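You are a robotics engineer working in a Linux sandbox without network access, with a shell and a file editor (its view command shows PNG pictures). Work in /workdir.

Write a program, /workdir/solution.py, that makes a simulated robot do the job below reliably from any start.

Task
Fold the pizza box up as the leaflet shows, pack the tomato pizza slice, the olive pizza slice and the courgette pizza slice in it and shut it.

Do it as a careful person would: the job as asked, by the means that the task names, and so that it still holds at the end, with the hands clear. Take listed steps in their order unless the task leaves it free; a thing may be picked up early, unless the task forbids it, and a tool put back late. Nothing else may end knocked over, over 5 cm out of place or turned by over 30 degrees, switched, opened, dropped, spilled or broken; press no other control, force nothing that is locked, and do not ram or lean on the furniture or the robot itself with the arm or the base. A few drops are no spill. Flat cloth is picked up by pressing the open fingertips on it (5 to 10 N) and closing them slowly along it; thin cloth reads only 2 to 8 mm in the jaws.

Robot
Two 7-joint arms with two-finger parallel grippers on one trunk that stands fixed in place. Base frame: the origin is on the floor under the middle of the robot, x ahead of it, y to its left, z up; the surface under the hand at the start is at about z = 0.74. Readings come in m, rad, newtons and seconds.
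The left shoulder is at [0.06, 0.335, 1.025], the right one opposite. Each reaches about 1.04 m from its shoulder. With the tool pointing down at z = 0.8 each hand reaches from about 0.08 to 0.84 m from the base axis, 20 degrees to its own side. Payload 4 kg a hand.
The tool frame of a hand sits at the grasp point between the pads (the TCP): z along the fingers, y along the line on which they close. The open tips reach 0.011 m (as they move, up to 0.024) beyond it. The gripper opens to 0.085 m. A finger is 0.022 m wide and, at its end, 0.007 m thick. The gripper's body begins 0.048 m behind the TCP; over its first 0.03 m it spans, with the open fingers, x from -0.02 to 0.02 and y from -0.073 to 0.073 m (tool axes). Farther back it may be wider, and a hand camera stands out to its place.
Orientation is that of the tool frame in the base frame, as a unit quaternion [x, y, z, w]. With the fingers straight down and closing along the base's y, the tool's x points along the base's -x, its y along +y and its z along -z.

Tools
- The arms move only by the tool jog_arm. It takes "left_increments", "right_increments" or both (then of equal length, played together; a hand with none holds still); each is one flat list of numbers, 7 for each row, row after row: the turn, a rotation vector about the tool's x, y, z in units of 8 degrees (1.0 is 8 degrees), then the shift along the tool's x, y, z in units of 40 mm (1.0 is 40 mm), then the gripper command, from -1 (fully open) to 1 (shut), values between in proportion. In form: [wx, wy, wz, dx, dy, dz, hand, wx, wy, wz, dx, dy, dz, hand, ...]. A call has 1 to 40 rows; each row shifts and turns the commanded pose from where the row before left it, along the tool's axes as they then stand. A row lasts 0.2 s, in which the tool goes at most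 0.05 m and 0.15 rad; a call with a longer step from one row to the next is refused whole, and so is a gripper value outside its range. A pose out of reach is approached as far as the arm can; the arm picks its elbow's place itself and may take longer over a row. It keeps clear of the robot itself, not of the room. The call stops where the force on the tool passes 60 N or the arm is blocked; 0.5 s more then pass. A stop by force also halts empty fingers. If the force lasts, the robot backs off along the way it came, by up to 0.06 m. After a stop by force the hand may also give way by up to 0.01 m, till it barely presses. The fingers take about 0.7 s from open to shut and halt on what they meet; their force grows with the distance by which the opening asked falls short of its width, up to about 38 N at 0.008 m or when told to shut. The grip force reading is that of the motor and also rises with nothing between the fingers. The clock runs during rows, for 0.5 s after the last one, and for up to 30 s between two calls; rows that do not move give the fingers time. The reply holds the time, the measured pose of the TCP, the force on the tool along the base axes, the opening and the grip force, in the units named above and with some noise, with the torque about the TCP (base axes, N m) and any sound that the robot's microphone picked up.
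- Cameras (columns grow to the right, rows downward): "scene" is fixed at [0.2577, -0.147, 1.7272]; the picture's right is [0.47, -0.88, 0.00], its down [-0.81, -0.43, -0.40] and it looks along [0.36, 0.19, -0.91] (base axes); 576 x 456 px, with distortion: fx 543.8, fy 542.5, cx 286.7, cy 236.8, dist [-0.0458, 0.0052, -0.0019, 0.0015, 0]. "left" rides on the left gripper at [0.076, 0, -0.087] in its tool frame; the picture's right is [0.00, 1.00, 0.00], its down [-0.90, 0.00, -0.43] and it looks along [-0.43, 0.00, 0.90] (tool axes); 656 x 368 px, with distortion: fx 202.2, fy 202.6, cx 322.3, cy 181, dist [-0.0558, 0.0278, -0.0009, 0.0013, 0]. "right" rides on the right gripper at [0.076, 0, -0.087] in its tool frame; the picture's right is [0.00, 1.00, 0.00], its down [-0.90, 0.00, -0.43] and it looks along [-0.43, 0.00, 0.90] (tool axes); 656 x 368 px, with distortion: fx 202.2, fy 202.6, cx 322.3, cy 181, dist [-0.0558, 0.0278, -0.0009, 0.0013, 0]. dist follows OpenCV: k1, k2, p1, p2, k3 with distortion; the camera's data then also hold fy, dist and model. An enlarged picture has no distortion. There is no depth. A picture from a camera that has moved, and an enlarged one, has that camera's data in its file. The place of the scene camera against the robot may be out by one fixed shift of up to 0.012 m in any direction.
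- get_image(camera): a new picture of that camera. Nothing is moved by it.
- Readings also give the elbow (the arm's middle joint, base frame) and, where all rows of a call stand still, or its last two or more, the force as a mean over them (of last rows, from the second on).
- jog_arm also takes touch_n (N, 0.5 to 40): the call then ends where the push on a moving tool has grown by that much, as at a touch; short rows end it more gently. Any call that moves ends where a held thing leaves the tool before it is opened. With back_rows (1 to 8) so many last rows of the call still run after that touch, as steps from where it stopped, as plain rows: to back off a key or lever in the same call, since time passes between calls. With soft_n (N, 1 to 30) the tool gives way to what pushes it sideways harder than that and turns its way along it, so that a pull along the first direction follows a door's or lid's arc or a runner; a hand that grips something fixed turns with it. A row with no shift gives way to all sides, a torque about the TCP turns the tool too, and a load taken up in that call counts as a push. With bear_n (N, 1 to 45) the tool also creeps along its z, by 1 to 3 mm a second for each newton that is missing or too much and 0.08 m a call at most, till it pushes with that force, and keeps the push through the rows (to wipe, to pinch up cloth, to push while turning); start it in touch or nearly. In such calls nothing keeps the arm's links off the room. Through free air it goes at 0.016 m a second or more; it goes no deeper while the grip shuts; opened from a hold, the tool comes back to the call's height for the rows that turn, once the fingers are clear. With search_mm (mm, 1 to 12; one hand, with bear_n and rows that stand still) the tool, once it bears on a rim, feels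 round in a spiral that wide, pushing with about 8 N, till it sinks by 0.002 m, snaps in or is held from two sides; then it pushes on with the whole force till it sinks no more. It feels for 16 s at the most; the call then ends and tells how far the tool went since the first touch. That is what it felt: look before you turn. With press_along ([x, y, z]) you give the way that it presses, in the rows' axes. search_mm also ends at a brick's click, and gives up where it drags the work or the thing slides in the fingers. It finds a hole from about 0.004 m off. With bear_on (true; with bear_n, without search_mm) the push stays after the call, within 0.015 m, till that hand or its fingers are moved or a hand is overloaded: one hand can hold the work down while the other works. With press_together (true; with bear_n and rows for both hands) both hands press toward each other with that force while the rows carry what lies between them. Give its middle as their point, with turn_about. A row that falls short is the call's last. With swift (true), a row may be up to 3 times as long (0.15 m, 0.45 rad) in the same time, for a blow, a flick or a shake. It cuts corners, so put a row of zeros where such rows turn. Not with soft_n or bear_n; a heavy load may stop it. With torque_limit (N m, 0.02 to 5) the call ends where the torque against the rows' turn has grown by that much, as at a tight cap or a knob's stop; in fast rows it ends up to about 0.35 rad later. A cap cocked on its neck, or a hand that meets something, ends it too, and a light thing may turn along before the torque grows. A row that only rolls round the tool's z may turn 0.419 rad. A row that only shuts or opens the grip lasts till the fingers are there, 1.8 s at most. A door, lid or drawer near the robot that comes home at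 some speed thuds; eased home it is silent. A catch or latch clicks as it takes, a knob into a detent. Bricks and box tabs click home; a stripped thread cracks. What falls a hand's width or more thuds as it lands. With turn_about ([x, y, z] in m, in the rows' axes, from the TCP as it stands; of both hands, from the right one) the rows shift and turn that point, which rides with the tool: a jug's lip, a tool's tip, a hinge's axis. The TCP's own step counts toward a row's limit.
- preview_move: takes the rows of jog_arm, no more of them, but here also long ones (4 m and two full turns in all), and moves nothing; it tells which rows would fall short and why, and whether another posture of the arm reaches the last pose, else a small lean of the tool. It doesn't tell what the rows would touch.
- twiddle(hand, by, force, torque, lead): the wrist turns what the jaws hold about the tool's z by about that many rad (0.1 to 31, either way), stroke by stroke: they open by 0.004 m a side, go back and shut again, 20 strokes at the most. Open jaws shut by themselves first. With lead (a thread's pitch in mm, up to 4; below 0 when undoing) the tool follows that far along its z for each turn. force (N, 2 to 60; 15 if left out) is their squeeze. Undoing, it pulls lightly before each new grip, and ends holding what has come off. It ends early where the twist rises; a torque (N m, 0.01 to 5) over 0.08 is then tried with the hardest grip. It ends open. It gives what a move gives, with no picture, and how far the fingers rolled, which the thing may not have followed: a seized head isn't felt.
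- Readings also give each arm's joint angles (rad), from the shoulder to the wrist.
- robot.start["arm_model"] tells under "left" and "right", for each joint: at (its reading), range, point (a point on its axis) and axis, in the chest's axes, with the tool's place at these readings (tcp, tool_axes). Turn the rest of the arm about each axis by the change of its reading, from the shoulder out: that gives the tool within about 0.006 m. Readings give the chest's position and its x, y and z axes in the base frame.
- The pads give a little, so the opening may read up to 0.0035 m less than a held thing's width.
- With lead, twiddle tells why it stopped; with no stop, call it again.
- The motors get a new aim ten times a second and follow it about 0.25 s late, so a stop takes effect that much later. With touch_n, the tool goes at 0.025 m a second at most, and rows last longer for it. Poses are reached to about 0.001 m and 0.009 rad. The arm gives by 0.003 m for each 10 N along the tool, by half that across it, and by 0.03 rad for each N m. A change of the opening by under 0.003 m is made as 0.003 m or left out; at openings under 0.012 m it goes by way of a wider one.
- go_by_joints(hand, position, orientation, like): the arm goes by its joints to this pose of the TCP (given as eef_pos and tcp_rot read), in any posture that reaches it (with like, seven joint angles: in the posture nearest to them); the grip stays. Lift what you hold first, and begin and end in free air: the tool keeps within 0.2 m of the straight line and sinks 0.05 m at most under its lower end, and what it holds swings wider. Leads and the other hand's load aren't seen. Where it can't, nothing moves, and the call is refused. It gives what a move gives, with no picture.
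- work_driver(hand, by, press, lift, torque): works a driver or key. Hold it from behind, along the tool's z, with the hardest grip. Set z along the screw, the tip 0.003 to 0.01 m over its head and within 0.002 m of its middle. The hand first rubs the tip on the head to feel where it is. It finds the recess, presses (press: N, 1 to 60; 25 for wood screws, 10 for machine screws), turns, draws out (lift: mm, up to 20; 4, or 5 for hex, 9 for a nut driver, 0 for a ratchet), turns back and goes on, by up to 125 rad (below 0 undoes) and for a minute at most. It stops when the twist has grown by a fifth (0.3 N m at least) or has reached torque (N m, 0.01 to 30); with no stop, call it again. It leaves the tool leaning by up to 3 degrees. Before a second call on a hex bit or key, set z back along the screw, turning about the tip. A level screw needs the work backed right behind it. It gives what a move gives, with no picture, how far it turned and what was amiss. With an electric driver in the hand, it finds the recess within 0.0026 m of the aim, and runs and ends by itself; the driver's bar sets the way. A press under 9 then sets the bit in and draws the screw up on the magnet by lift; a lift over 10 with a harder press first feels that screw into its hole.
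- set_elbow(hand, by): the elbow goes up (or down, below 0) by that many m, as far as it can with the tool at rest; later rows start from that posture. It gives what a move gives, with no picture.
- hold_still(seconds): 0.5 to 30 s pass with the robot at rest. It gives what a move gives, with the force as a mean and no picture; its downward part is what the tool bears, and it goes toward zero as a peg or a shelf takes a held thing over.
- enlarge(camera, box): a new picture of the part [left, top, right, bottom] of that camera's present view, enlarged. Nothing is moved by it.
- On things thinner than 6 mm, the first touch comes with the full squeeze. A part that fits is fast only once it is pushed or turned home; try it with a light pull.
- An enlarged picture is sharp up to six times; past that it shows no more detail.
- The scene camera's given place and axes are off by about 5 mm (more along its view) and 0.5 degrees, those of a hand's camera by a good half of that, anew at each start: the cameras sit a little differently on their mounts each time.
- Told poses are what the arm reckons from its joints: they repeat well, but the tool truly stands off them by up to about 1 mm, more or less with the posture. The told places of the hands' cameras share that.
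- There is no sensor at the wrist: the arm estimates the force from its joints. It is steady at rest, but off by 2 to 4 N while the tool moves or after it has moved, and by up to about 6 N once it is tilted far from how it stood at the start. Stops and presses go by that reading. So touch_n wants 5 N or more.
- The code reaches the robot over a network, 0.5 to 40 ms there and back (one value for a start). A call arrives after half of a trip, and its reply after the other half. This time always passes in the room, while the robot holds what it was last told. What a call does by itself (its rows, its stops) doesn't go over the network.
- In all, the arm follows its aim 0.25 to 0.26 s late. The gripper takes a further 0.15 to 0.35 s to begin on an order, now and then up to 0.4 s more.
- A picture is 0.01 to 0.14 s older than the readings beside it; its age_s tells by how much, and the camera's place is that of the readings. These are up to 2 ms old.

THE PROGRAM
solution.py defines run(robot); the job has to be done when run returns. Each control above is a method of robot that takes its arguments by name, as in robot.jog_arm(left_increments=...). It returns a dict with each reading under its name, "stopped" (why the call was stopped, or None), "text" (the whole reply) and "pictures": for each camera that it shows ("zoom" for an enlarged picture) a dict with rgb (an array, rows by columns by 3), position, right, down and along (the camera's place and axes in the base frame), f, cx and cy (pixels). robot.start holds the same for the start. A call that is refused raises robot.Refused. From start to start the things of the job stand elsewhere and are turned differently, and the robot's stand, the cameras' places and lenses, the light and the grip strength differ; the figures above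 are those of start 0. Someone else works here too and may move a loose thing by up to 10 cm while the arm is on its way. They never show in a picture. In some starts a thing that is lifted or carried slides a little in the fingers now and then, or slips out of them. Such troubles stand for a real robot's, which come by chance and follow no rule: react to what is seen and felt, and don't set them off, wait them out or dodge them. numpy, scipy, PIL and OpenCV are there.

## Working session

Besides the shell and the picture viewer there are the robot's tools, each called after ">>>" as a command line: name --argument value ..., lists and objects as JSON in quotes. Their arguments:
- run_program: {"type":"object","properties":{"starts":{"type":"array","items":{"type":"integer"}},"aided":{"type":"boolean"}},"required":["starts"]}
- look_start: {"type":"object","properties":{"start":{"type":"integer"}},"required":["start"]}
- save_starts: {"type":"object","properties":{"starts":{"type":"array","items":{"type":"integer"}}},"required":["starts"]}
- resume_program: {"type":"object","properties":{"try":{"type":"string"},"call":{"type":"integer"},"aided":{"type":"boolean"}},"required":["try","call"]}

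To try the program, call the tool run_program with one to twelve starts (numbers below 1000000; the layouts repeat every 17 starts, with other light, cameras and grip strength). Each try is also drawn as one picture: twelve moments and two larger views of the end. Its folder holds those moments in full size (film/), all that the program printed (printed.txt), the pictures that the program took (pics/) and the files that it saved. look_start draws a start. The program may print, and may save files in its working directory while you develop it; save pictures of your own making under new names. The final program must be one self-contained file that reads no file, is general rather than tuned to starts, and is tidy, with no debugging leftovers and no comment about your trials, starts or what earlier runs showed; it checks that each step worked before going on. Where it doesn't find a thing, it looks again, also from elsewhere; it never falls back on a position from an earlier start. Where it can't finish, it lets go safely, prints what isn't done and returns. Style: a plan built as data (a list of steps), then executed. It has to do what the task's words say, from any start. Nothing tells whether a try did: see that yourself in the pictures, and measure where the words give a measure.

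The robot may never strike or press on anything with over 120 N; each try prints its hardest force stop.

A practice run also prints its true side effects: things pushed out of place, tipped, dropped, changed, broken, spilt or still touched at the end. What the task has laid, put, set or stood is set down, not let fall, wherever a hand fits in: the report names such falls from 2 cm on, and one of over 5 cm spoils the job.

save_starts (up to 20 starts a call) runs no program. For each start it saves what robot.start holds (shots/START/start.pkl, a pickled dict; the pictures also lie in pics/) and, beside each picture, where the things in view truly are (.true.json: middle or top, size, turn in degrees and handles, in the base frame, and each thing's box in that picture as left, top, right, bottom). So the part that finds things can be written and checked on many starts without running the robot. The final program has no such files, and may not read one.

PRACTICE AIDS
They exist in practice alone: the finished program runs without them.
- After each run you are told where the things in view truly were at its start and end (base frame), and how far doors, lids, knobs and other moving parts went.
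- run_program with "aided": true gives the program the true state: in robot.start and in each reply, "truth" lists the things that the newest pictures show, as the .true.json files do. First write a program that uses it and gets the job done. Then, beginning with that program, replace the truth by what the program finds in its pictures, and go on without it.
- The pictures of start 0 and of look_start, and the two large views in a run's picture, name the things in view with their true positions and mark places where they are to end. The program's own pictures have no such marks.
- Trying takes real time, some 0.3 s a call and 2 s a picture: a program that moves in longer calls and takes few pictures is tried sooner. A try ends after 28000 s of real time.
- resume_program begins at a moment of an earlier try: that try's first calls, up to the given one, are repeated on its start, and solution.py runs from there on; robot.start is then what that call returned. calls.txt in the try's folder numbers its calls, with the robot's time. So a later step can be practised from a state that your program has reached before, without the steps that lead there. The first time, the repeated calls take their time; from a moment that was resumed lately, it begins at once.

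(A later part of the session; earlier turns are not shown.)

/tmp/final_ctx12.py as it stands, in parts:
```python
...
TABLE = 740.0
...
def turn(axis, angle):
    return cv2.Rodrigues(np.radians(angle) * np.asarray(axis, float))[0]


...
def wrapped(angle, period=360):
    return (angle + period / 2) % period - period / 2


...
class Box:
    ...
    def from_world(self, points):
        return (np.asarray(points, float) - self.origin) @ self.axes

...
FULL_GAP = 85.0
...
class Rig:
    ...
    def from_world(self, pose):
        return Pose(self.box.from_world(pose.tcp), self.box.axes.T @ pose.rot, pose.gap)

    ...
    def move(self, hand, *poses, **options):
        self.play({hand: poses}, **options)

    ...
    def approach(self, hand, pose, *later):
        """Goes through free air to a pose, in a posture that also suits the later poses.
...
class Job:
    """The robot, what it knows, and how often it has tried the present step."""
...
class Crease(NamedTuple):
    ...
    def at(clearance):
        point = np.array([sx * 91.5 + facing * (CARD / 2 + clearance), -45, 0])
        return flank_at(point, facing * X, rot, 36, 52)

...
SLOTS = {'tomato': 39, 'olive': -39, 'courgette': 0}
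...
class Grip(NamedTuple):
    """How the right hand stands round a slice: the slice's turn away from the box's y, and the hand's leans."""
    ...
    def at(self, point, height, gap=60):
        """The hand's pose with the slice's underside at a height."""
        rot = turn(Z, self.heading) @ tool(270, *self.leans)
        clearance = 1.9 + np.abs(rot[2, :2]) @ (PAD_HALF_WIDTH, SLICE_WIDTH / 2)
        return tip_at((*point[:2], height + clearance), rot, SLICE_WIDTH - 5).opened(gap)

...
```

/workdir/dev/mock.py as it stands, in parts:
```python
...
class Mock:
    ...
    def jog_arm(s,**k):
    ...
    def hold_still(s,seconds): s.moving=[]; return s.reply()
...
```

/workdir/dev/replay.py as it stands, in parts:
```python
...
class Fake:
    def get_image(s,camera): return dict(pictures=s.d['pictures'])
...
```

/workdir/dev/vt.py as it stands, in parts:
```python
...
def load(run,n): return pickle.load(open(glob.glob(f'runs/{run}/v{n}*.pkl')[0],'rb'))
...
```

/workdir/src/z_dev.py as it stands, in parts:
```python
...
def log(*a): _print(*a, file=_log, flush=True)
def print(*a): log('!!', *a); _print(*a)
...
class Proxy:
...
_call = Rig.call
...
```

```bash
cd /workdir; cat runs/060_*/log.txt | cut -c1-200; echo; cat runs/061_*/log.txt | cut -c1-110 | head -120
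```

```text
tomato A 25 36.8/2.6 36.5/2.7 ... 36.8/3.0 36.5/3.5(1.8) 36.8/3.4
olive B 8 42.0/0.5>38.9/1.3>36.5/2.7 41.5/0.9>38.3/1.6>36.0/3.4 ... 42.0/0.1>38.3/1.2>36.0/3.3 42.0/0.0>38.9/1.3>36.5/2.7 42.0/0.0>38.9/1.5>35.1/0.2(1.9)
courgette C 25 36.5/3.9 36.5/3.5 ... 36.5/3.2 36.5/3.1 36.5/3.2
tomato B 25 41.6/0.2>38.0/1.9>36.0/3.6 42.0/0.4>38.4/1.6>35.6/3.9 ... 41.6/0.4>38.0/1.8>35.2/4.3 42.0/0.2>38.4/1.6>35.6/3.7 41.6/0.9>38.0/1.7>35.2/4.2
olive C 1 36.8/24.9! ... 36.8/24.9!
courgette E 1 36.0/0.8 ... 36.0/0.8
tomato D 5 41.6/0.9>36.7/2.9 42.0/0.4>37.1/2.7 ... 42.0/0.4>38.1/1.7 42.0/0.3>36.4/3.4 41.6/0.8>39.2/0.3!
olive A 3 34.3/6.3 34.3/6.7 ... 34.3/6.3 34.3/6.7 43.7/1.1!(2.0)
courgette B 1 42.0/0.1>38.8/1.4>36.0/1.9!(1.8) ... 42.0/0.1>38.8/1.4>36.0/1.9!(1.8)
tomato C 2 35.5/4.1 44.8/0.0! ... 35.5/4.1 44.8/0.0!
olive E 3 36.5/1.4 35.2/1.5 ... 36.5/1.4 35.2/1.5 35.8/1.0
courgette D 25 41.9/0.5>38.4/1.8 41.6/1.1>38.4/1.9 ... 41.9/1.3>38.4/1.2 41.6/1.4>38.4/1.4 41.6/0.7>38.1/2.3
tomato D 1 41.5/0.8>38.5/0.0! ... 41.5/0.8>38.5/0.0!
olive A 1 35.5/0.2!(1.9) ... 35.5/0.2!(1.9)
courgette B 6 42.0/0.4>37.5/2.4>35.5/4.2 41.5/1.0>37.2/2.6>35.5/4.5 ... 42.0/0.5>38.7/1.1>35.2/5.5 42.0/0.3>37.5/2.9>36.0/4.9 41.5/0.9>38.7/0.0!>34.5/4.1
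tomato E 2 36.0/3.6 37.0/13.7! ... 36.0/3.6 37.0/13.7!
olive D 4 41.9/1.1>37.0/3.3 41.9/0.6>37.0/3.0 ... 41.9/0.6>37.0/3.0 41.9/0.7>37.0/2.8 41.9/0.4>38.0/0.8!
courgette A 10 36.3/3.6 36.3/3.8 ... 36.3/3.6 36.3/4.0 35.6/1.1!(2.1)

tomato 47 38
    0 47.2/0.2 38.4/0.6!(2.4) 38.4/1.1 38.4/1.1! 47.2/0.1
    8 47.6/0.1 36.8/1.1 36.8/1.6 36.8/0.5 47.6/0.0
    9 47.6/0.1 38.0/1.3 38.0/0.9 38.0/0.7 46.8/0.0
    11 47.2/0.0 38.4/0.7 38.4/0.6 38.8/0.4 47.6/0.0
    12 47.6/0.0 36.8/1.4 36.8/1.1 36.8/0.7 46.8/0.1
    13 46.8/0.1 38.0/1.1 38.0/1.1 38.0/0.7 46.8/0.0
    plain 9 [36.4  0.8] [38.8  1.7] last (38.0, 0.8)
olive 47 39
    0 47.2/0.0 39.6/1.0 39.6/1.0 39.6/0.9! 47.6/0.0
    2 46.8/0.0 39.2/1.1 39.2/1.5 39.2/0.7 47.2/0.1
    5 46.8/0.0 39.2/1.0 39.2/1.2 39.2/0.8! 47.2/0.0
    9 46.8/0.1 39.2/1.2 39.2/0.5 39.2/1.8! 46.8/0.1
    11 47.2/0.0 38.8/0.0! 39.2/0.7 39.2/1.1 47.2/0.0
    13 47.2/0.1 39.6/0.8 39.6/0.7 39.6/0.3 47.6/0.0
    14 47.6/0.1 39.6/0.0 39.6/0.5 39.6/0.2 47.6/0.0
    plain 8 [37.6  0.9] [39.6  2. ] last (39.2, 1.0)
courgette 42 38.5
    1 41.6/1.0 38.8/1.3 38.8/1.3 38.8/0.7! 43.6/0.0
    2 43.6/0.0 39.2/0.8 39.2/0.7 39.2/1.0! 44.0/0.1
    3 41.2/1.2 38.8/1.4 38.8/1.0 38.4/1.8! 44.4/0.0
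    plain 12 [37.2  0.9] [38.8  2.3] last (38.4, 1.7)
tomato 60 39
    0 59.8/0.1 38.5/1.7 38.5/1.7 38.5/1.6! 60.5/0.1
    1 60.5/0.2 38.8/1.4 38.8/1.5 38.8/1.3! 60.9/0.2
    3 59.8/0.1 39.5/0.4!(1.9) 39.5/0.7 39.5/0.9 60.5/0.1
    4 60.5/0.0 40.3/0.1! 38.5/2.4 38.1/1.0 59.8/0.0
    6 60.5/0.1 38.1/1.2 38.1/1.5 38.1/1.3! 59.8/0.0
    7 59.8/0.0 39.2/1.0 39.2/1.1 39.2/0.2 59.8/0.1
    11 60.9/0.1 39.2/0.8 39.2/0.9 39.2/0.6 59.8/0.1
    12 59.8/0.0 39.2/0.2 39.2/0.3 39.2/0.7 60.5/0.1
    plain 7 [37.4  0.8] [39.5  2.2] last (39.2, 0.8)
olive 60 38
    0 59.8/0.0 38.5/0.3!(1.9) 38.8/1.0 38.8/0.9 59.5/0.0
    2 59.8/0.0 36.7/1.3 36.7/1.5 36.4/1.2! 60.5/0.0
    3 60.5/0.2 38.1/0.1!(1.9) 38.5/0.7 38.5/1.3 60.5/0.1
    4 60.5/0.0 38.5/0.7 38.8/1.7 38.5/0.5 60.5/0.1
    7 59.8/0.0 38.5/0.5 38.5/0.6 38.5/0.7 60.5/0.2
    8 60.5/0.1 38.8/0.4 38.8/0.7 38.8/0.2 60.9/0.0
    10 59.8/0.1 38.5/1.1 38.5/1.1 38.5/0.7 60.5/0.1
    11 60.5/0.1 38.5/0.7 38.8/1.5 38.5/0.7 60.5/0.0
    13 59.5/0.1 38.1/1.4 38.1/1.3 38.5/0.6 59.8/0.0
    plain 6 [38.1  0.9] [38.8  1.5] last (38.5, 0.9)
courgette 47 38
    1 47.3/0.1 39.2/0.7!(2.0) 38.8/0.6 38.8/1.7 46.9/0.1
    2 46.9/0.0 38.5/0.9 38.5/1.4 38.5/1.3! 47.3/0.1
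    4 47.6/0.0 38.8/1.3! 38.5/1.0 38.5/1.5 47.6/0.0
    7 47.6/0.1 37.4/1.8 37.4/1.5 37.4/1.4! 47.6/0.1
    10 47.6/0.1 38.8/0.7!(1.9) 38.5/0.9 38.5/0.8 47.6/0.0
    11 47.6/0.0 38.8/0.8! 38.5/0.8 38.5/0.9 47.3/0.0
    plain 9 [37.4  0.9] [38.1  2.6] last (37.4, 1.4)
tomato 47 38
    2 46.8/0.0 38.5/1.3 38.5/1.6 38.5/1.2! 47.2/0.0
    plain 14 [36.4  1.1] [38.9  2.9] last (38.5, 1.1)
olive 47 39
    2 47.2/0.0 40.0/0.0!(1.9) 40.0/0.7 40.0/0.0 47.2/0.1
    4 47.2/0.0 39.6/0.6 39.6/1.0 39.6/0.7 47.5/0.0
    7 46.8/0.1 39.2/1.1 39.2/1.1 39.2/0.7 47.2/0.1
    11 46.8/0.0 39.2/0.1 39.2/0.3 39.2/0.6 47.2/0.0
    13 47.5/0.0 39.6/1.5 39.6/0.3 39.6/0.2 46.8/0.1
    plain 10 [37.1  0.8] [40.   1.8] last (39.2, 1.1)
courgette 42 38.5
    1 41.8/1.4 38.9/1.0 38.9/1.2 38.9/0.8! 43.6/0.1
    2 43.6/0.0 38.5/0.0!(2.0) 38.9/0.8 38.9/1.0 43.6/0.1
    10 41.8/0.0 38.9/1.2 38.9/1.2 38.9/0.6 43.6/0.1
    11 43.6/0.1 38.9/1.1 38.9/1.1 38.9/0.3 43.9/0.1
    plain 11 [38.5  0.8] [39.2  1.8] last (38.9, 1.2)
tomato 47 39
    0 47.4/0.1 39.7/1.0 39.7/0.9 39.7/1.0! 47.7/0.0
    3 47.4/0.0 39.0/0.0!(2.7) 39.7/0.7 39.7/0.4 47.7/0.2
    4 47.7/0.0 39.7/0.2 39.7/0.3 39.7/0.4 47.7/0.1
    5 47.7/0.0 39.7/0.3 39.7/0.4 39.7/0.0 47.7/0.1
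    6 47.7/0.1 39.7/0.0 39.7/0.1 39.7/0.0 47.7/0.0
    7 47.7/0.1 38.7/0.8 38.7/1.4 38.7/0.5 46.7/0.0
    10 47.7/0.0 39.7/0.5 39.7/0.5 39.7/0.1 47.7/0.1
    11 47.7/0.1 39.7/0.0 39.7/0.1 39.7/0.1 47.7/0.0
    12 47.7/0.1 39.7/0.0 39.7/0.0 39.7/0.3 47.7/0.0
    13 47.7/0.1 39.7/0.0 39.7/0.1 39.7/0.0 47.7/0.1
    14 47.7/0.0 38.7/0.1 38.7/0.8 39.0/0.5 46.7/0.0
    plain 4 [38.1  0.9] [39.7  1.4] last (39.7, 1.4)
olive 42 38.5
    8 41.6/0.6 39.0/1.2 39.0/0.5 39.0/0.5 44.2/0.1
    11 41.6/1.0 39.0/1.1 39.0/1.7 39.0/0.7 44.2/0.1
    13 41.9/1.1 38.4/1.6 38.4/1.8 38.4/0.6 44.5/0.1
    plain 12 [37.8  0.8] [39.  2.] last (38.7, 1.5)
courgette 47 37
    1 47.7/0.0 37.1/0.1!(2.2) 37.8/1.5 37.8/0.3 47.7/0.0
    2 47.7/0.0 37.8/0.7 37.8/0.3 38.1/0.6 46.7/0.1
    3 46.7/0.1 37.1/1.3 37.1/0.7 37.8/0.7 47.4/0.0
    4 47.4/0.1 37.8/0.2 37.8/1.2 37.8/0.6 47.7/0.2
    7 47.4/0.0 37.1/0.7 37.8/0.1 37.8/0.0 47.7/0.1
    14 47.4/0.0 37.8/0.9 37.8/0.8 38.1/0.5 47.7/0.1
    plain 9 [37.1  0.9] [38.1  1.9] last (37.8, 1.9)
tomato 47 37
    plain 15 [35.5  2. ] [37.5  4.9] last (36.0, 4.9)
olive 60 39
    2 60.5/0.0 38.5/1.5 38.5/1.7 38.5/1.6! 60.5/0.1
    8 60.7/0.1 38.7/1.7 38.7/1.5 38.7/1.5! 60.5/0.0
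    11 60.0/0.2 39.5/1.3 39.5/1.3 39.5/1.2! 60.5/0.1
    plain 12 [37.5  0.9] [39.5  2.1] last (39.3, 0.9)
courgette 60 38
    2 59.5/0.0 38.5/1.6 38.5/2.2 38.5/1.0! 60.0/0.0
    10 60.0/0.2 38.7/0.5!(2.1) 41.5/0.1 38.0/1.1 60.0/0.0
    14 60.0/0.1 38.5/1.5 38.5/0.4 38.5/0.6! 60.0/0.0
    plain 12 [36.7  1.1] [38.5  3.1] last (37.2, 1.8)
tomato 47 37
    0 47.2/0.1 37.3/0.1!(2.1) 37.6/0.8 37.6/0.8 47.5/0.1
    1 47.5/0.0 37.6/1.1 38.0/1.0 38.0/0.6 46.9/0.0
    2 46.9/0.0 37.3/1.3 37.0/1.0 37.3/0.7 47.2/0.1
    7 47.2/0.0 37.6/1.1 37.6/0.7 37.6/0.7 47.5/0.2
    13 46.9/0.0 37.3/0.6 37.3/0.9 37.6/0.7 47.2/0.0
    plain 10 [37.3  0.8] [38.   1.4] last (37.6, 1.4)
olive 60 39
    4 60.4/0.2 38.3/1.4 38.3/1.8 38.3/2.5! 60.4/0.0
    plain 14 [38.   0.8] [39.6  2.1] last (38.3, 1.6)
courgette 60 38
    2 60.1/0.1 47.9/0.1!(2.0) 38.3/2.4 38.3/1.3 60.4/0.1
    3 60.4/0.0 37.3/3.4 37.3/3.2 37.3/2.7!(2.2) 60.1/0.0
    plain 13 [37.3  1.1] [38.9  2.7] last (38.0, 2.2)
```

```bash
cd /workdir; cat dev/build.py; python3 - <<'EOF'
import pickle,glob
rows=[]
for d in sorted(glob.glob('runs/068_*')+glob.glob('runs/070_*')+glob.glob('runs/081_*')+glob.glob('runs/063_*')):
    f=open(d+'/data.pkl','rb'); D=[]
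    while True:
        try: D.append(pickle.load(f))
        except EOFError: break
    for i,(n,w,r,a,_) in enumerate(D):
        if w and w[0].startswith('squeeze_g') and not (D[i-1][1] and D[i-1][1][0].startswith('squeeze_g')):
            rows.append((round(r['clock']-D[i-1][2]['clock'],1),'!' if r['stopped'] else '',round(r['right_opening']*1000,1),r['right_finger_force'],round(sum(x[2]['right_finger_force'] for x in D[i+1:i+6])/5,1)))
rows.sort(); print(len(rows),sum(r[1]=='!' for r in rows))
print(' '.join(f'{a}{b}:{c}/{e}' for a,b,c,d,e in rows))
EOF
```

```text
"""build.py aided|watch|final [last=N] [from=RUN:STEP] [zoom=0]"""
import sys,glob,pickle,base64,zlib,os
os.chdir('/workdir')
mode=sys.argv[1]; o=dict(a.split('=') for a in sys.argv[2:])
parts=[open(f).read().rstrip('\n') for f in sorted(glob.glob('src/[a-d]*.py'))]
s='\n\n\n'.join(parts)+'\n'
if mode!='final':
    s+=f"\nMODE={mode!r}; LAST={o.get('last',99)}; ZOOM={o.get('zoom',1)}; ONCE={o.get('once',0)}; SPLIT={ {k[:-1]:int(k[-1]) for k in o.get('split','').split(',') if k} }; RESUME=None\n"
    if 'from' in o:
        r,i=o['from'].split(':'); d=glob.glob(f'runs/{r}*')[0]; b=open(f'{d}/state{int(i):02d}.pkl','rb').read()
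        s+=f"import pickle,zlib,base64\nRESUME=pickle.loads(zlib.decompress(base64.b64decode({base64.b64encode(zlib.compress(b))!r})))\n"
        print('resume',os.path.basename(d),'call',pickle.loads(b)['n'])
    s+=f"HALT_AT=[{o.get('halt','')}]\n"+open('src/z_dev.py').read()
    if 'extra' in o: s+=open(o['extra']).read()
open('solution.py','w').write(s); compile(s,'solution.py','exec')
95 14
1.3:37.6/1.7 1.3:38.0/2.0 1.3:38.0/1.8 1.3:38.0/1.9 1.3:38.1/2.2 1.3:38.4/1.9 1.3:38.4/2.0 1.3:38.5/0.8 1.3:38.7/1.8 1.3:38.7/1.4 1.3:38.7/1.4 1.3:38.7/1.4 1.3:38.8/1.1 1.3:38.8/1.8 1.3:38.8/1.7 1.3:38.9/1.4 1.3:38.9/1.5 1.3:38.9/1.7 1.3:38.9/1.2 1.3:39.0/1.6 1.3:39.1/1.7 1.3:39.1/1.5 1.3:39.2/1.0 1.3:39.2/1.3 1.3:39.2/1.3 1.3:39.2/1.5 1.3:39.3/1.5 1.4:37.2/2.5 1.4:37.2/2.6 1.4:37.4/2.7 1.4:38.1/1.6 1.4:38.3/1.8 1.4:38.7/1.1 1.4:38.8/1.2 1.4:38.9/1.7 1.4:39.1/1.5 1.4:39.1/1.3 1.4:39.2/1.0 1.4:39.2/1.0 1.4:39.2/1.2 1.4:39.2/1.4 1.5:37.6/2.1 1.5:38.0/1.8 1.5:38.0/2.1 1.5:38.1/1.8 1.5:38.1/1.9 1.5:38.4/1.8 1.5:38.4/2.1 1.5:38.5/1.9 1.5:38.7/1.6 1.5:38.7/1.4 1.5:38.8/1.5 1.5:38.8/1.6 1.5:39.1/1.4 1.5:39.1/1.3 1.5:39.2/0.9 1.5:39.2/1.1 1.5:39.2/1.2 1.6:37.2/2.4 1.6:38.4/2.0 1.6:38.8/1.6 1.6:39.1/1.0 1.6:39.2/1.5 1.7:37.7/2.7 1.7:38.0/1.9 1.7:38.1/2.0 1.7:38.4/1.5 1.7:38.8/2.1 1.7:38.9/1.3 1.8:38.0/1.2 1.8:38.0/1.9 1.9:37.9/2.0 1.9:38.9/1.7 1.9!:38.9/1.4 1.9!:39.4/1.4 1.9!:39.4/1.1 2.0:38.4/1.9 2.0:39.0/1.6 2.0:39.2/1.2 2.0!:38.9/0.9 2.0!:38.9/1.1 2.0!:42.4/1.6 2.1:36.4/0.7 2.1:38.8/1.6 2.1:39.4/1.5 2.1:39.7/1.3 2.1!:38.4/0.9 2.1!:38.8/1.7 2.1!:39.1/1.5 2.1!:39.9/0.0 2.2:38.8/1.1 2.2!:42.0/1.2 2.3!:38.9/1.7 2.4!:42.4/1.7 2.9!:40.9/1.5
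```

```bash
cd /workdir; cat > dev/g4.py <<'EOF'
def run(robot):
    proxy = Proxy(robot); job = Job(proxy); rig = job.rig; rig.call = lambda c, **k: _call(rig, c, **k)
    rng = np.random.default_rng(1)
    T = dict(proxy.T); job.box.origin = np.array([550., 100, TABLE])
    def do(f, *a, **k):
        try: f(*a, **k)
        except Halt: return '!'
        return ''
    r = robot.preview_move(right_increments=[0, 0, 0, 0, 0, 0, 0]); log(list(r), r['text'][:300])
    def fmt(r, t0): return f"{r['clock'] - t0:.2f}:{r['right_opening'] * 1000:.1f}/{r['right_finger_force']}"
    for i, kind in enumerate(SLOTS):
        t = T[kind + ' pizza slice']; c = job.box.from_world(np.array(t['centre']) * 1000 - 10 * Z); h = wrapped(t['yaw'] - 90, 180)
        c = c - turn(Z, t['yaw']) @ X * 6
        grip = Grip(h, (10, 0))
        rig.approach('right', grip.at(c, 110), grip.at(c, 10)); rig.move('right', grip.at(c, c[2] + 28), grip.at(c, c[2]))
        kicks = 0
        for k in range(8):
            do(rig.grip, 'right', 80); t0 = rig.reading['clock']
            r = robot.jog_arm(right_increments=[0, 0, 0, 0.01 * (-1) ** k, 0, 0, 1 - 2 * 38.5 / FULL_GAP]); o = [fmt(r, t0) + ('!' if r['stopped'] else '')]
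            if k == 0 and i == 0: log(r['text'])
            for _ in range(14 if 'right_opening' in robot.preview_move(right_increments=[0] * 7) else 0):
                _time.sleep(.04); r = robot.preview_move(right_increments=[0] * 7); o.append(fmt(r, t0))
            r = robot.hold_still(seconds=.5); o.append(fmt(r, t0) + ('!' if r['stopped'] else ''))
            r = robot.hold_still(seconds=.5); o.append(fmt(r, t0) + ('!' if r['stopped'] else '')); rig.reading = r
            log(*o)
        do(rig.grip, 'right', 60); do(rig.move, 'right', grip.at(c, 110))
EOF
python3 dev/build.py aided extra=dev/g4.py
```

```text
(no output)
```

>>> run_program --starts '[0]' --aided true

```text
start 0: the program ran to its end; ended at 145 s after 134 calls; force stops 0; side effects: none; picture: runs/083_start0/film.png
truly, at the start (base frame, m): pizza box middle [0.581, 0.099, 0.741], turned -11.0 degrees; tomato pizza slice middle [0.662, -0.339, 0.762], turned -7.0 degrees; pizza box inside top [0.581, 0.101, 0.743], turned -11.0 degrees; olive pizza slice middle [0.676, -0.262, 0.762], turned -13.0 degrees; courgette pizza slice middle [0.69, -0.185, 0.762], turned -13.0 degrees; pizza box left side middle [0.466, 0.122, 0.741], turned to 0.0 degrees (shut 90.0, open 0.0); pizza box left back ear middle [0.487, 0.227, 0.741], turned to 0.0 degrees (shut 90.0, open 0.0); pizza box back wall middle [0.602, 0.204, 0.741], turned to -0.0 degrees (shut 90.0, open 0.0); pizza board middle [0.676, -0.262, 0.746], turned -10.0 degrees; pizza box left front ear middle [0.445, 0.016, 0.741], turned to -0.0 degrees (shut 90.0, open 0.0); pizza box front wall middle [0.56, -0.006, 0.741], turned to -0.0 degrees (shut 90.0, open 0.0); pizza box left lid wing middle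 [0.517, 0.328, 0.741], turned to 0.0 degrees (shut 90.0, open 0.0); pizza box inner wall middle [0.549, -0.062, 0.741], turned to -0.0 degrees (shut 90.0, open 0.0); pizza box lid middle [0.621, 0.304, 0.741], turned to 0.0 degrees (shut 90.0, open 0.0); pizza box right side middle [0.696, 0.076, 0.741], turned to 0.0 degrees (shut 90.0, open 0.0); pizza box wall top middle [0.554, -0.034, 0.741], turned to -0.0 degrees (shut 90.0, open 0.0)
truly, at the end (base frame, m): pizza box middle [0.581, 0.099, 0.741], turned -11.0 degrees; tomato pizza slice middle [0.662, -0.339, 0.762], turned -7.0 degrees; pizza box inside top [0.581, 0.101, 0.743], turned -11.0 degrees; olive pizza slice middle [0.676, -0.262, 0.762], turned -13.0 degrees; courgette pizza slice middle [0.69, -0.184, 0.762], turned -13.0 degrees; pizza board middle [0.676, -0.262, 0.746], turned -10.0 degrees; pizza box right front ear middle [0.674, -0.029, 0.741], turned to -0.0 degrees (shut 90.0, open 0.0); pizza box inner wall middle [0.549, -0.062, 0.741], turned to -0.0 degrees (shut 90.0, open 0.0); pizza box wall top middle [0.554, -0.034, 0.741], turned to -0.0 degrees (shut 90.0, open 0.0); pizza box front wall middle [0.56, -0.006, 0.741], turned to -0.0 degrees (shut 90.0, open 0.0); pizza box left side middle [0.466, 0.122, 0.741], turned to 0.0 degrees (shut 90.0, open 0.0); pizza box left back ear middle [0.487, 0.227, 0.741], turned to 0.0 degrees (shut 90.0, open 0.0); pizza box right side middle [0.696, 0.076, 0.741], turned to 0.0 degrees (shut 90.0, open 0.0); pizza box back wall middle [0.602, 0.204, 0.741], turned to -0.0 degrees (shut 90.0, open 0.0); pizza box left front ear middle [0.445, 0.016, 0.741], turned to -0.0 degrees (shut 90.0, open 0.0); pizza box left lid wing middle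 [0.517, 0.328, 0.741], turned to 0.0 degrees (shut 90.0, open 0.0)
truly, parts that move: pizza box left side turns from 90 (shut) to 0 (open) degrees: 0 at the start, 0 to 0 on the way, 0 at the end; pizza box left back ear turns from 90 (shut) to 0 (open) degrees: 0 at the start, 0 to 0 on the way, 0 at the end; pizza box back wall turns from 90 (shut) to 0 (open) degrees: -0 at the start, -0 to -0 on the way, -0 at the end; pizza box left front ear turns from 90 (shut) to 0 (open) degrees: -0 at the start, -0 to -0 on the way, -0 at the end; pizza box front wall turns from 90 (shut) to 0 (open) degrees: -0 at the start, -0 to -0 on the way, -0 at the end; pizza box left lid wing turns from 90 (shut) to 0 (open) degrees: 0 at the start, 0 to 0 on the way, 0 at the end; pizza box inner wall turns from 90 (shut) to 0 (open) degrees: -0 at the start, -0 to -0 on the way, -0 at the end; pizza box lid turns from 90 (shut) to 0 (open) degrees: 0 at the start, 0 to 0 on the way, 0 at the end
```

```bash
cd /workdir; cat $(ls -d runs/* | tail -1)/log.txt | cut -c1-900
```

```text
['stopped', 'text', 'every row is in reach', 'truth', 'pictures'] every row is in reach
clock: 7.9
left_eef_pos: [0.5211, 0.1544, 1.0226]
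left_tcp_rot: [0.0, 1.0, 0.0, 0.0]
left_ft_force: [0.1, 0.3, -0.9]
left_ft_torque: [0.02, 0.11, -0.04]
left_opening: 0.0851
left_finger_force: 0.0
left_joint angles: [0.079, 0.506, -0.475, 1.321, 0.229, 1.368, 2.594]
left_elbow: [0.2608, 0.32, 1.394]
right_eef_pos: [0.66, -0.3384, 0.7783]
right_tcp_rot: [0.059, 0.994, 0.005, -0.089]
right_ft_force: [-0.5, -1.1, 1.4]
right_ft_torque: [0.39, -0.21, -0.14]
right_opening: 0.0392
right_finger_force: 1.2
right_joint angles: [-0.323, 1.248, -0.911, 0.918, 0.805, 1.456, 2.655]
right_elbow: [0.434, -0.464, 1.1631]
right joints allow a turn about the tool's z of: [6.283, -0.524]
chest position: [-0.0001, 0.0001, 1.0249]
chest axes: [[1.0, 0.0, 0.0], [0.0, 1.0, 0.0], [0.0, 0.0, 1.0]]
1.30:39.2/1.2 2.40:39.2/1.4 3.40:39.2/1.0
2.30:38.9/0.1! 3.30:39.2/1.0 4.40:39.2/0.7
1.90:39.2/1.3 3.00:39.2/1.5 4.00:39.2/0.5
1.40:39.2/0.6 2.40:39.2/0.6 3.50:39.2/0.7
1.40:38.9/0.9 2.40:38.9/0.8 3.50:38.9/1.1
1.40:39.2/0.9 2.50:39.2/1.2 3.50:39.2/0.6
1.70:39.2/0.7 2.80:39.2/0.3 3.80:39.2/0.6
1.80:39.2/0.7 2.90:39.2/0.8 3.90:39.2/0.6
1.40:38.9/1.1 2.40:38.9/1.9 3.50:38.9/2.0
1.40:38.1/2.2 2.40:38.1/2.0 3.50:38.1/2.2
1.40:37.7/3.0 2.40:37.7/2.9 3.50:37.7/3.2
1.80:38.9/1.5 2.90:38.9/0.9 4.00:38.9/1.7
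1.30:38.9/1.7 2.40:38.9/1.4 3.50:38.9/2.0
2.00:36.3/3.5 3.10:36.3/3.6 4.20:36.3/3.5
1.30:38.9/1.6 2.40:38.9/1.5 3.40:38.9/1.8
2.10:44.4/1.9! 3.10:39.2/1.0 4.20:39.2/1.2
1.60:38.9/1.9 2.70:38.9/2.1 3.70:38.9/1.5
2.20:40.3/6.4! 3.30:39.2/1.4 4.30:39.2/1.1
1.40:37.7/3.1 2.50:37.7/2.6 3.50:37.7/1.8
1.40:39.2/1.5 2.40:39.2/1.6 3.50:39.2/1.8
1.60:38.9/1.0 2.60:38.9/1.7 3.70:38.9/1.6
1.40:39.2/1.6 2.40:39.2/1.7 3.50:39.2/1.7
1.40:38.9/1.4 2.40:38.9/2.1 3.50:38.9/1.9
1.80:39.2/1.6 2.80:39.2/1.5 3.90:39.2/1.1
```

```bash
cd /workdir; python3 - <<'EOF'
s=open('dev/g4.py').read()
s=s.replace("    r = robot.preview_move(right_increments=[0, 0, 0, 0, 0, 0, 0]); log(list(r), r['text'][:300])\n","")
s=s.replace("0.01 * (-1) ** k, 0, 0, 1","0.12 * (-1) ** k, 0, 0, 1").replace("            if k == 0 and i == 0: log(r['text'])\n","")
s=s.replace("range(14 if 'right_opening' in robot.preview_move(right_increments=[0] * 7) else 0)","range(11)").replace("_time.sleep(.04); r = robot.preview_move(right_increments=[0] * 7)","r = robot.get_image(camera='right')")
s=s.replace("            r = robot.hold_still(seconds=.5); o.append(fmt(r, t0) + ('!' if r['stopped'] else ''))\n","",1)
open('dev/g4.py','w').write(s)
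EOF
python3 dev/build.py aided extra=dev/g4.py
```

```text
(no output)
```

>>> run_program --starts '[0]' --aided true

```text
start 0: the program crashed; ended at 8 s after 6 calls; force stops 0; side effects: pizza tomato is still touched; picture: runs/084_start0/film.png
truly, at the start (base frame, m): pizza box middle [0.581, 0.099, 0.741], turned -11.0 degrees; tomato pizza slice middle [0.662, -0.339, 0.762], turned -7.0 degrees; pizza box inside top [0.581, 0.101, 0.743], turned -11.0 degrees; olive pizza slice middle [0.676, -0.262, 0.762], turned -13.0 degrees; courgette pizza slice middle [0.69, -0.185, 0.762], turned -13.0 degrees; pizza box left side middle [0.466, 0.122, 0.741], turned to 0.0 degrees (shut 90.0, open 0.0); pizza box left back ear middle [0.487, 0.227, 0.741], turned to 0.0 degrees (shut 90.0, open 0.0); pizza box back wall middle [0.602, 0.204, 0.741], turned to -0.0 degrees (shut 90.0, open 0.0); pizza board middle [0.676, -0.262, 0.746], turned -10.0 degrees; pizza box left front ear middle [0.445, 0.016, 0.741], turned to -0.0 degrees (shut 90.0, open 0.0); pizza box front wall middle [0.56, -0.006, 0.741], turned to -0.0 degrees (shut 90.0, open 0.0); pizza box left lid wing middle [0.517, 0.328, 0.741], turned to 0.0 degrees (shut 90.0, open 0.0); pizza box inner wall middle [0.549, -0.062, 0.741], turned to -0.0 degrees (shut 90.0, open 0.0); pizza box lid middle [0.621, 0.304, 0.741], turned to 0.0 degrees (shut 90.0, open 0.0); pizza box right side middle [0.696, 0.076, 0.741], turned to 0.0 degrees (shut 90.0, open 0.0); pizza box wall top middle [0.554, -0.034, 0.741], turned to -0.0 degrees (shut 90.0, open 0.0)
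truly, at the end (base frame, m): pizza box middle [0.581, 0.099, 0.741], turned -11.0 degrees; tomato pizza slice middle [0.663, -0.339, 0.762], turned -7.0 degrees; pizza box inside top [0.581, 0.101, 0.743], turned -11.0 degrees; olive pizza slice middle [0.676, -0.262, 0.762], turned -13.0 degrees; courgette pizza slice middle [0.69, -0.185, 0.762], turned -13.0 degrees; pizza board middle [0.676, -0.262, 0.746], turned -10.0 degrees; pizza box left side middle [0.466, 0.122, 0.741], turned to 0.0 degrees (shut 90.0, open 0.0); pizza box left back ear middle [0.487, 0.227, 0.741], turned to 0.0 degrees (shut 90.0, open 0.0); pizza box back wall middle [0.602, 0.204, 0.741], turned to -0.0 degrees (shut 90.0, open 0.0); pizza box inner wall middle [0.549, -0.062, 0.741], turned to -0.0 degrees (shut 90.0, open 0.0); pizza box right front ear middle [0.674, -0.029, 0.741], turned to -0.0 degrees (shut 90.0, open 0.0); pizza box wall top middle [0.554, -0.034, 0.741], turned to -0.0 degrees (shut 90.0, open 0.0); pizza box left front ear middle [0.445, 0.016, 0.741], turned to -0.0 degrees (shut 90.0, open 0.0); pizza box front wall middle [0.56, -0.006, 0.741], turned to -0.0 degrees (shut 90.0, open 0.0); pizza box left lid wing middle [0.517, 0.328, 0.741], turned to 0.0 degrees (shut 90.0, open 0.0); pizza box lid middle [0.621, 0.304, 0.741], turned to 0.0 degrees (shut 90.0, open 0.0)
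truly, parts that move: pizza box left side turns from 90 (shut) to 0 (open) degrees: 0 at the start, 0 to 0 on the way, 0 at the end; pizza box left back ear turns from 90 (shut) to 0 (open) degrees: 0 at the start, 0 to 0 on the way, 0 at the end; pizza box back wall turns from 90 (shut) to 0 (open) degrees: -0 at the start, -0 to -0 on the way, -0 at the end; pizza box left front ear turns from 90 (shut) to 0 (open) degrees: -0 at the start, -0 to -0 on the way, -0 at the end; pizza box front wall turns from 90 (shut) to 0 (open) degrees: -0 at the start, -0 to -0 on the way, -0 at the end; pizza box left lid wing turns from 90 (shut) to 0 (open) degrees: 0 at the start, 0 to 0 on the way, 0 at the end; pizza box inner wall turns from 90 (shut) to 0 (open) degrees: -0 at the start, -0 to -0 on the way, -0 at the end; pizza box lid turns from 90 (shut) to 0 (open) degrees: 0 at the start, 0 to 0 on the way, 0 at the end
Traceback (most recent call last):
  File "solution.py", line 2092, in run
    r = robot.get_image(camera='right'); o.append(fmt(r, t0))
                                                  ~~~^^^^^^^
  File "solution.py", line 2081, in fmt
    def fmt(r, t0): return f"{r['clock'] - t0:.2f}:{r['right_opening'] * 1000:.1f}/{r['right_finger_force']}"
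                              ~^^^^^^^^^
KeyError: 'clock'
```

```bash
cd /workdir; cat $(ls -d runs/* | tail -1)/log.txt | cut -c1-900
```

```text
(no output)
```

```bash
cd /workdir; cat > dev/g4.py <<'EOF'
def run(robot):
    proxy = Proxy(robot); job = Job(proxy); rig = job.rig; rig.call = lambda c, **k: _call(rig, c, **k)
    T = dict(proxy.T); job.box.origin = np.array([550., 100, TABLE]); S = []
    def do(f, *a, **k):
        try: f(*a, **k)
        except Halt: return '!'
        return ''
    def fmt(r, t0): return f"{r['clock'] - t0:.2f}:{r['right_opening'] * 1000:.1f}/{r['right_finger_force']}" + ('!' if r['stopped'] else '')
    for i, kind in enumerate(SLOTS):
        t = T[kind + ' pizza slice']; c = job.box.from_world(np.array(t['centre']) * 1000 - 10 * Z); h = wrapped(t['yaw'] - 90, 180)
        c = c - turn(Z, t['yaw']) @ X * 6
        grip = Grip(h, (10, 0))
        rig.approach('right', grip.at(c, 110), grip.at(c, 10)); rig.move('right', grip.at(c, c[2] + 28), grip.at(c, c[2]))
        for k in range(8):
            do(rig.grip, 'right', 80); t0 = rig.reading['clock']
            r = robot.jog_arm(right_increments=[0, 0, 0, 0.12 * (-1) ** k, 0, 0, 1 - 2 * 38.5 / FULL_GAP]); o = [fmt(r, t0)]; P = []
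            for _ in range(12):
                _time.sleep(.03); p = robot.get_image(camera='right')['pictures']['right']; P.append((p.get('age_s'), p['rgb'][170:300, 220:430].copy()))
            r = robot.hold_still(seconds=.5); o.append(fmt(r, t0)); rig.reading = r
            log(*o); S.append(P); _pk.dump(S, open('film.pkl', 'wb'))
        do(rig.grip, 'right', 60); do(rig.move, 'right', grip.at(c, 110))
EOF
python3 dev/build.py aided extra=dev/g4.py
```

```text
(no output)
```

>>> run_program --starts '[0]' --aided true

```text
start 0: the program ran to its end; ended at 138 s after 373 calls; force stops 0; side effects: none; picture: runs/085_start0/film.png
truly, at the start (base frame, m): pizza box middle [0.581, 0.099, 0.741], turned -11.0 degrees; tomato pizza slice middle [0.662, -0.339, 0.762], turned -7.0 degrees; pizza box inside top [0.581, 0.101, 0.743], turned -11.0 degrees; olive pizza slice middle [0.676, -0.262, 0.762], turned -13.0 degrees; courgette pizza slice middle [0.69, -0.185, 0.762], turned -13.0 degrees; pizza box left side middle [0.466, 0.122, 0.741], turned to 0.0 degrees (shut 90.0, open 0.0); pizza box left back ear middle [0.487, 0.227, 0.741], turned to 0.0 degrees (shut 90.0, open 0.0); pizza box back wall middle [0.602, 0.204, 0.741], turned to -0.0 degrees (shut 90.0, open 0.0); pizza board middle [0.676, -0.262, 0.746], turned -10.0 degrees; pizza box left front ear middle [0.445, 0.016, 0.741], turned to -0.0 degrees (shut 90.0, open 0.0); pizza box front wall middle [0.56, -0.006, 0.741], turned to -0.0 degrees (shut 90.0, open 0.0); pizza box left lid wing middle [0.517, 0.328, 0.741], turned to 0.0 degrees (shut 90.0, open 0.0); pizza box inner wall middle [0.549, -0.062, 0.741], turned to -0.0 degrees (shut 90.0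, open 0.0); pizza box lid middle [0.621, 0.304, 0.741], turned to 0.0 degrees (shut 90.0, open 0.0); pizza box right side middle [0.696, 0.076, 0.741], turned to 0.0 degrees (shut 90.0, open 0.0); pizza box wall top middle [0.554, -0.034, 0.741], turned to -0.0 degrees (shut 90.0, open 0.0)
truly, at the end (base frame, m): pizza box middle [0.581, 0.099, 0.741], turned -11.0 degrees; tomato pizza slice middle [0.662, -0.339, 0.762], turned -7.0 degrees; pizza box inside top [0.581, 0.101, 0.743], turned -11.0 degrees; olive pizza slice middle [0.677, -0.262, 0.762], turned -13.0 degrees; courgette pizza slice middle [0.69, -0.185, 0.762], turned -13.0 degrees; pizza board middle [0.676, -0.262, 0.746], turned -10.0 degrees; pizza box right front ear middle [0.674, -0.029, 0.741], turned to -0.0 degrees (shut 90.0, open 0.0); pizza box inner wall middle [0.549, -0.062, 0.741], turned to -0.0 degrees (shut 90.0, open 0.0); pizza box wall top middle [0.554, -0.034, 0.741], turned to -0.0 degrees (shut 90.0, open 0.0); pizza box front wall middle [0.56, -0.006, 0.741], turned to -0.0 degrees (shut 90.0, open 0.0); pizza box left side middle [0.466, 0.122, 0.741], turned to 0.0 degrees (shut 90.0, open 0.0); pizza box left back ear middle [0.487, 0.227, 0.741], turned to 0.0 degrees (shut 90.0, open 0.0); pizza box right side middle [0.696, 0.076, 0.741], turned to 0.0 degrees (shut 90.0, open 0.0); pizza box back wall middle [0.602, 0.204, 0.741], turned to -0.0 degrees (shut 90.0, open 0.0); pizza box left front ear middle [0.445, 0.016, 0.741], turned to -0.0 degrees (shut 90.0, open 0.0); pizza box left lid wing middle [0.517, 0.328, 0.741], turned to 0.0 degrees (shut 90.0, open 0.0)
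truly, parts that move: pizza box left side turns from 90 (shut) to 0 (open) degrees: 0 at the start, 0 to 0 on the way, 0 at the end; pizza box left back ear turns from 90 (shut) to 0 (open) degrees: 0 at the start, 0 to 0 on the way, 0 at the end; pizza box back wall turns from 90 (shut) to 0 (open) degrees: -0 at the start, -0 to -0 on the way, -0 at the end; pizza box left front ear turns from 90 (shut) to 0 (open) degrees: -0 at the start, -0 to -0 on the way, -0 at the end; pizza box front wall turns from 90 (shut) to 0 (open) degrees: -0 at the start, -0 to -0 on the way, -0 at the end; pizza box left lid wing turns from 90 (shut) to 0 (open) degrees: 0 at the start, 0 to 0 on the way, 0 at the end; pizza box inner wall turns from 90 (shut) to 0 (open) degrees: -0 at the start, -0 to -0 on the way, -0 at the end; pizza box lid turns from 90 (shut) to 0 (open) degrees: 0 at the start, 0 to 0 on the way, 0 at the end
```

```bash
cd /workdir; R=$(ls -d runs/* | tail -1); cat > dev/g4a.py <<'EOF'
import pickle,sys,numpy as np,cv2
R=sys.argv[1]; S=pickle.load(open(R+'/film.pkl','rb')); L=open(R+'/log.txt').read().splitlines()
for P,l in zip(S,L):
    o=[]
    for age,im in P:
        g=cv2.GaussianBlur(im.max(2).astype(np.float32),(0,0),.8)[62:72].mean(0); dark=np.clip((95-g)/30,0,1)
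        x=np.flatnonzero(dark>.5); o.append(x[-1]-x[0])
    print(l,'|',*[f'{v - o[-1]:+d}' for v in o])
cv2.imwrite('/tmp/a.png',np.vstack([np.hstack([im[...,::-1] for _,im in P[:6]]) for P in S[:3]]))
EOF
python3 dev/g4a.py $R
```

```text
1.30:39.2/1.8 3.30:39.2/1.4 | +2 -6 -3 -5 +1 -1 -5 -6 -4 -8 -9 +0
1.60:38.9/1.7 3.50:38.9/1.3 | -7 -8 -4 -1 -6 -8 -3 +0 -5 -1 -2 +0
1.70:36.3/3.8 3.60:39.2/0.4 | -7 -10 +2 +8 +7 +7 +8 +8 +2 -1 -7 +0
1.20:37.7/3.6 3.20:37.7/2.4 | -1 +9 +3 +2 +0 +7 +3 -2 +3 +1 +4 +0
1.30:39.2/1.7 3.30:39.2/1.7 | +5 +7 +1 +0 +6 +0 +1 +0 -1 +4 +4 +0
1.50:36.6/5.3 3.50:38.9/1.7 | +4 +5 +6 +17 +17 +17 +17 +14 +4 +1 +4 +0
1.60:36.3/4.5 3.60:39.2/1.6 | -2 +2 -5 -3 +9 +17 +15 +17 +15 +14 +1 +0
1.50:38.9/1.7 3.50:38.9/2.0 | -7 -5 -5 -6 -4 +5 -3 -4 +1 -8 -1 +0
1.20:39.2/1.3 3.20:39.2/2.0 | +0 +0 +0 +0 +0 +0 +0 +0 +0 +0 -1 +0
1.40:38.9/0.9 3.40:38.9/1.4 | +1 +1 +0 +1 -1 +1 +1 +1 +1 -1 -1 +0
2.10:37.7/1.8 4.00:37.7/2.4 | +0 +0 +0 +0 +0 +0 -2 +0 -2 +0 +0 +0
2.00:37.7/2.6 4.00:37.7/2.4 | -1 +0 +0 +0 +1 +0 +1 +0 +1 -1 +0 +0
1.30:40.7/7.1 3.30:36.3/4.0 | +4 +3 +3 +3 +3 +2 +1 +1 -1 -1 +0 +0
1.30:38.9/2.2 3.30:38.9/1.8 | +0 +0 +0 -1 -1 +0 -1 +0 +0 +0 +0 +0
1.30:37.7/8.9 3.30:39.2/1.8 | -2 -3 -5 -4 -1 +9 +9 +9 +8 +8 +1 +0
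1.30:38.5/4.2 3.30:38.1/2.1 | +1 +1 +1 +1 +0 +1 +1 +1 -1 -1 +1 +0
1.40:37.7/3.2 3.40:37.7/2.2 | +1 +0 +0 +1 +2 +0 +0 +1 +0 +0 +0 +0
1.30:38.9/1.3 3.20:38.9/1.9 | -1 -1 -1 -1 -2 -1 -2 -2 -2 -2 -2 +0
1.30:38.9/1.1 3.30:38.9/2.4 | -10 -9 -9 -9 -10 -10 -9 -10 -9 -10 -10 +0
1.40:38.9/1.8 3.40:39.2/1.2 | -1 +0 +0 +0 +0 +0 +0 +0 +0 +0 +0 +0
1.40:38.9/1.4 3.40:38.9/1.5 | +0 +0 +0 +0 +0 +0 +0 +0 +0 +0 +0 +0
1.30:38.9/1.7 3.30:38.9/1.5 | -1 -2 -1 +0 -1 +0 -2 +0 -2 -2 -1 +0
1.30:38.9/1.5 3.20:39.2/1.7 | +9 -2 -1 -1 -1 +0 -2 -1 +0 +9 +0 +0
1.20:39.2/1.4 3.20:39.2/1.4 | +0 +0 +0 +0 +0 +0 +0 +0 +0 +0 +0 +0
```

```bash
cd /workdir; cat > dev/g4a.py <<'EOF'
import pickle,sys,numpy as np,cv2
R=sys.argv[1]; S=pickle.load(open(R+'/film.pkl','rb')); L=open(R+'/log.txt').read().splitlines()
def g(im): return np.log(cv2.GaussianBlur(im.astype(np.float32).mean(2),(0,0),.7)+15)
def shift(im,ref,x0,x1):
    a,b=[cv2.resize(g(x)[75:128],None,fx=4,fy=1,interpolation=cv2.INTER_CUBIC) for x in (im,ref)]
    t=b[4:-4,x0*4:x1*4]; m=cv2.matchTemplate(a[:,(x0-16)*4:(x1+16)*4],t,cv2.TM_SQDIFF); return (cv2.minMaxLoc(m)[2][0]-64)/4
for P,l in zip(S,L):
    ref=P[-1][1]; o=[(shift(im,ref,135,175)-shift(im,ref,32,72)) for _,im in P]
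    if np.ptp(o)>1.2: print(l,'|',*[f'{v/2.1:+.1f}' for v in o])
print([a for a,_ in S[6]])
cv2.imwrite('/tmp/a.png',np.vstack([np.hstack([im[...,::-1] for _,im in P[j:j+6]]) for P in (S[6],S[14]) for j in (0,6)]))
EOF
python3 dev/g4a.py runs/085_start0
```

```text
1.70:36.3/3.8 3.60:39.2/0.4 | -2.6 -2.6 +3.0 +9.8 +9.5 +9.5 +9.5 +9.5 +6.4 +1.2 +0.6 +0.0
1.50:36.6/5.3 3.50:38.9/1.7 | -2.5 -2.6 +3.3 +9.9 +9.5 +9.5 +9.5 +8.1 +1.5 +0.7 +0.2 +0.0
1.60:36.3/4.5 3.60:39.2/1.6 | -3.6 -3.7 -3.6 -1.9 +5.5 +8.7 +8.8 +8.6 +8.7 +7.9 +0.7 +0.0
1.30:40.7/7.1 3.30:36.3/4.0 | +4.0 +3.7 +3.3 +3.2 +3.1 +2.3 +1.0 +0.5 +0.2 +0.2 +0.0 +0.0
1.30:37.7/8.9 3.30:39.2/1.8 | -3.2 -3.6 -3.8 -3.9 -0.2 +8.6 +8.3 +8.1 +8.5 +8.3 +0.8 +0.0
1.30:38.5/4.2 3.30:38.1/2.1 | +0.4 +0.0 +0.0 +0.0 +0.0 -0.2 -0.2 +0.0 +0.0 +0.0 +0.0 +0.0
[0.031, 0.044, 0.047, 0.026, 0.04, 0.043, 0.022, 0.035, 0.048, 0.052, 0.031, 0.044]
```

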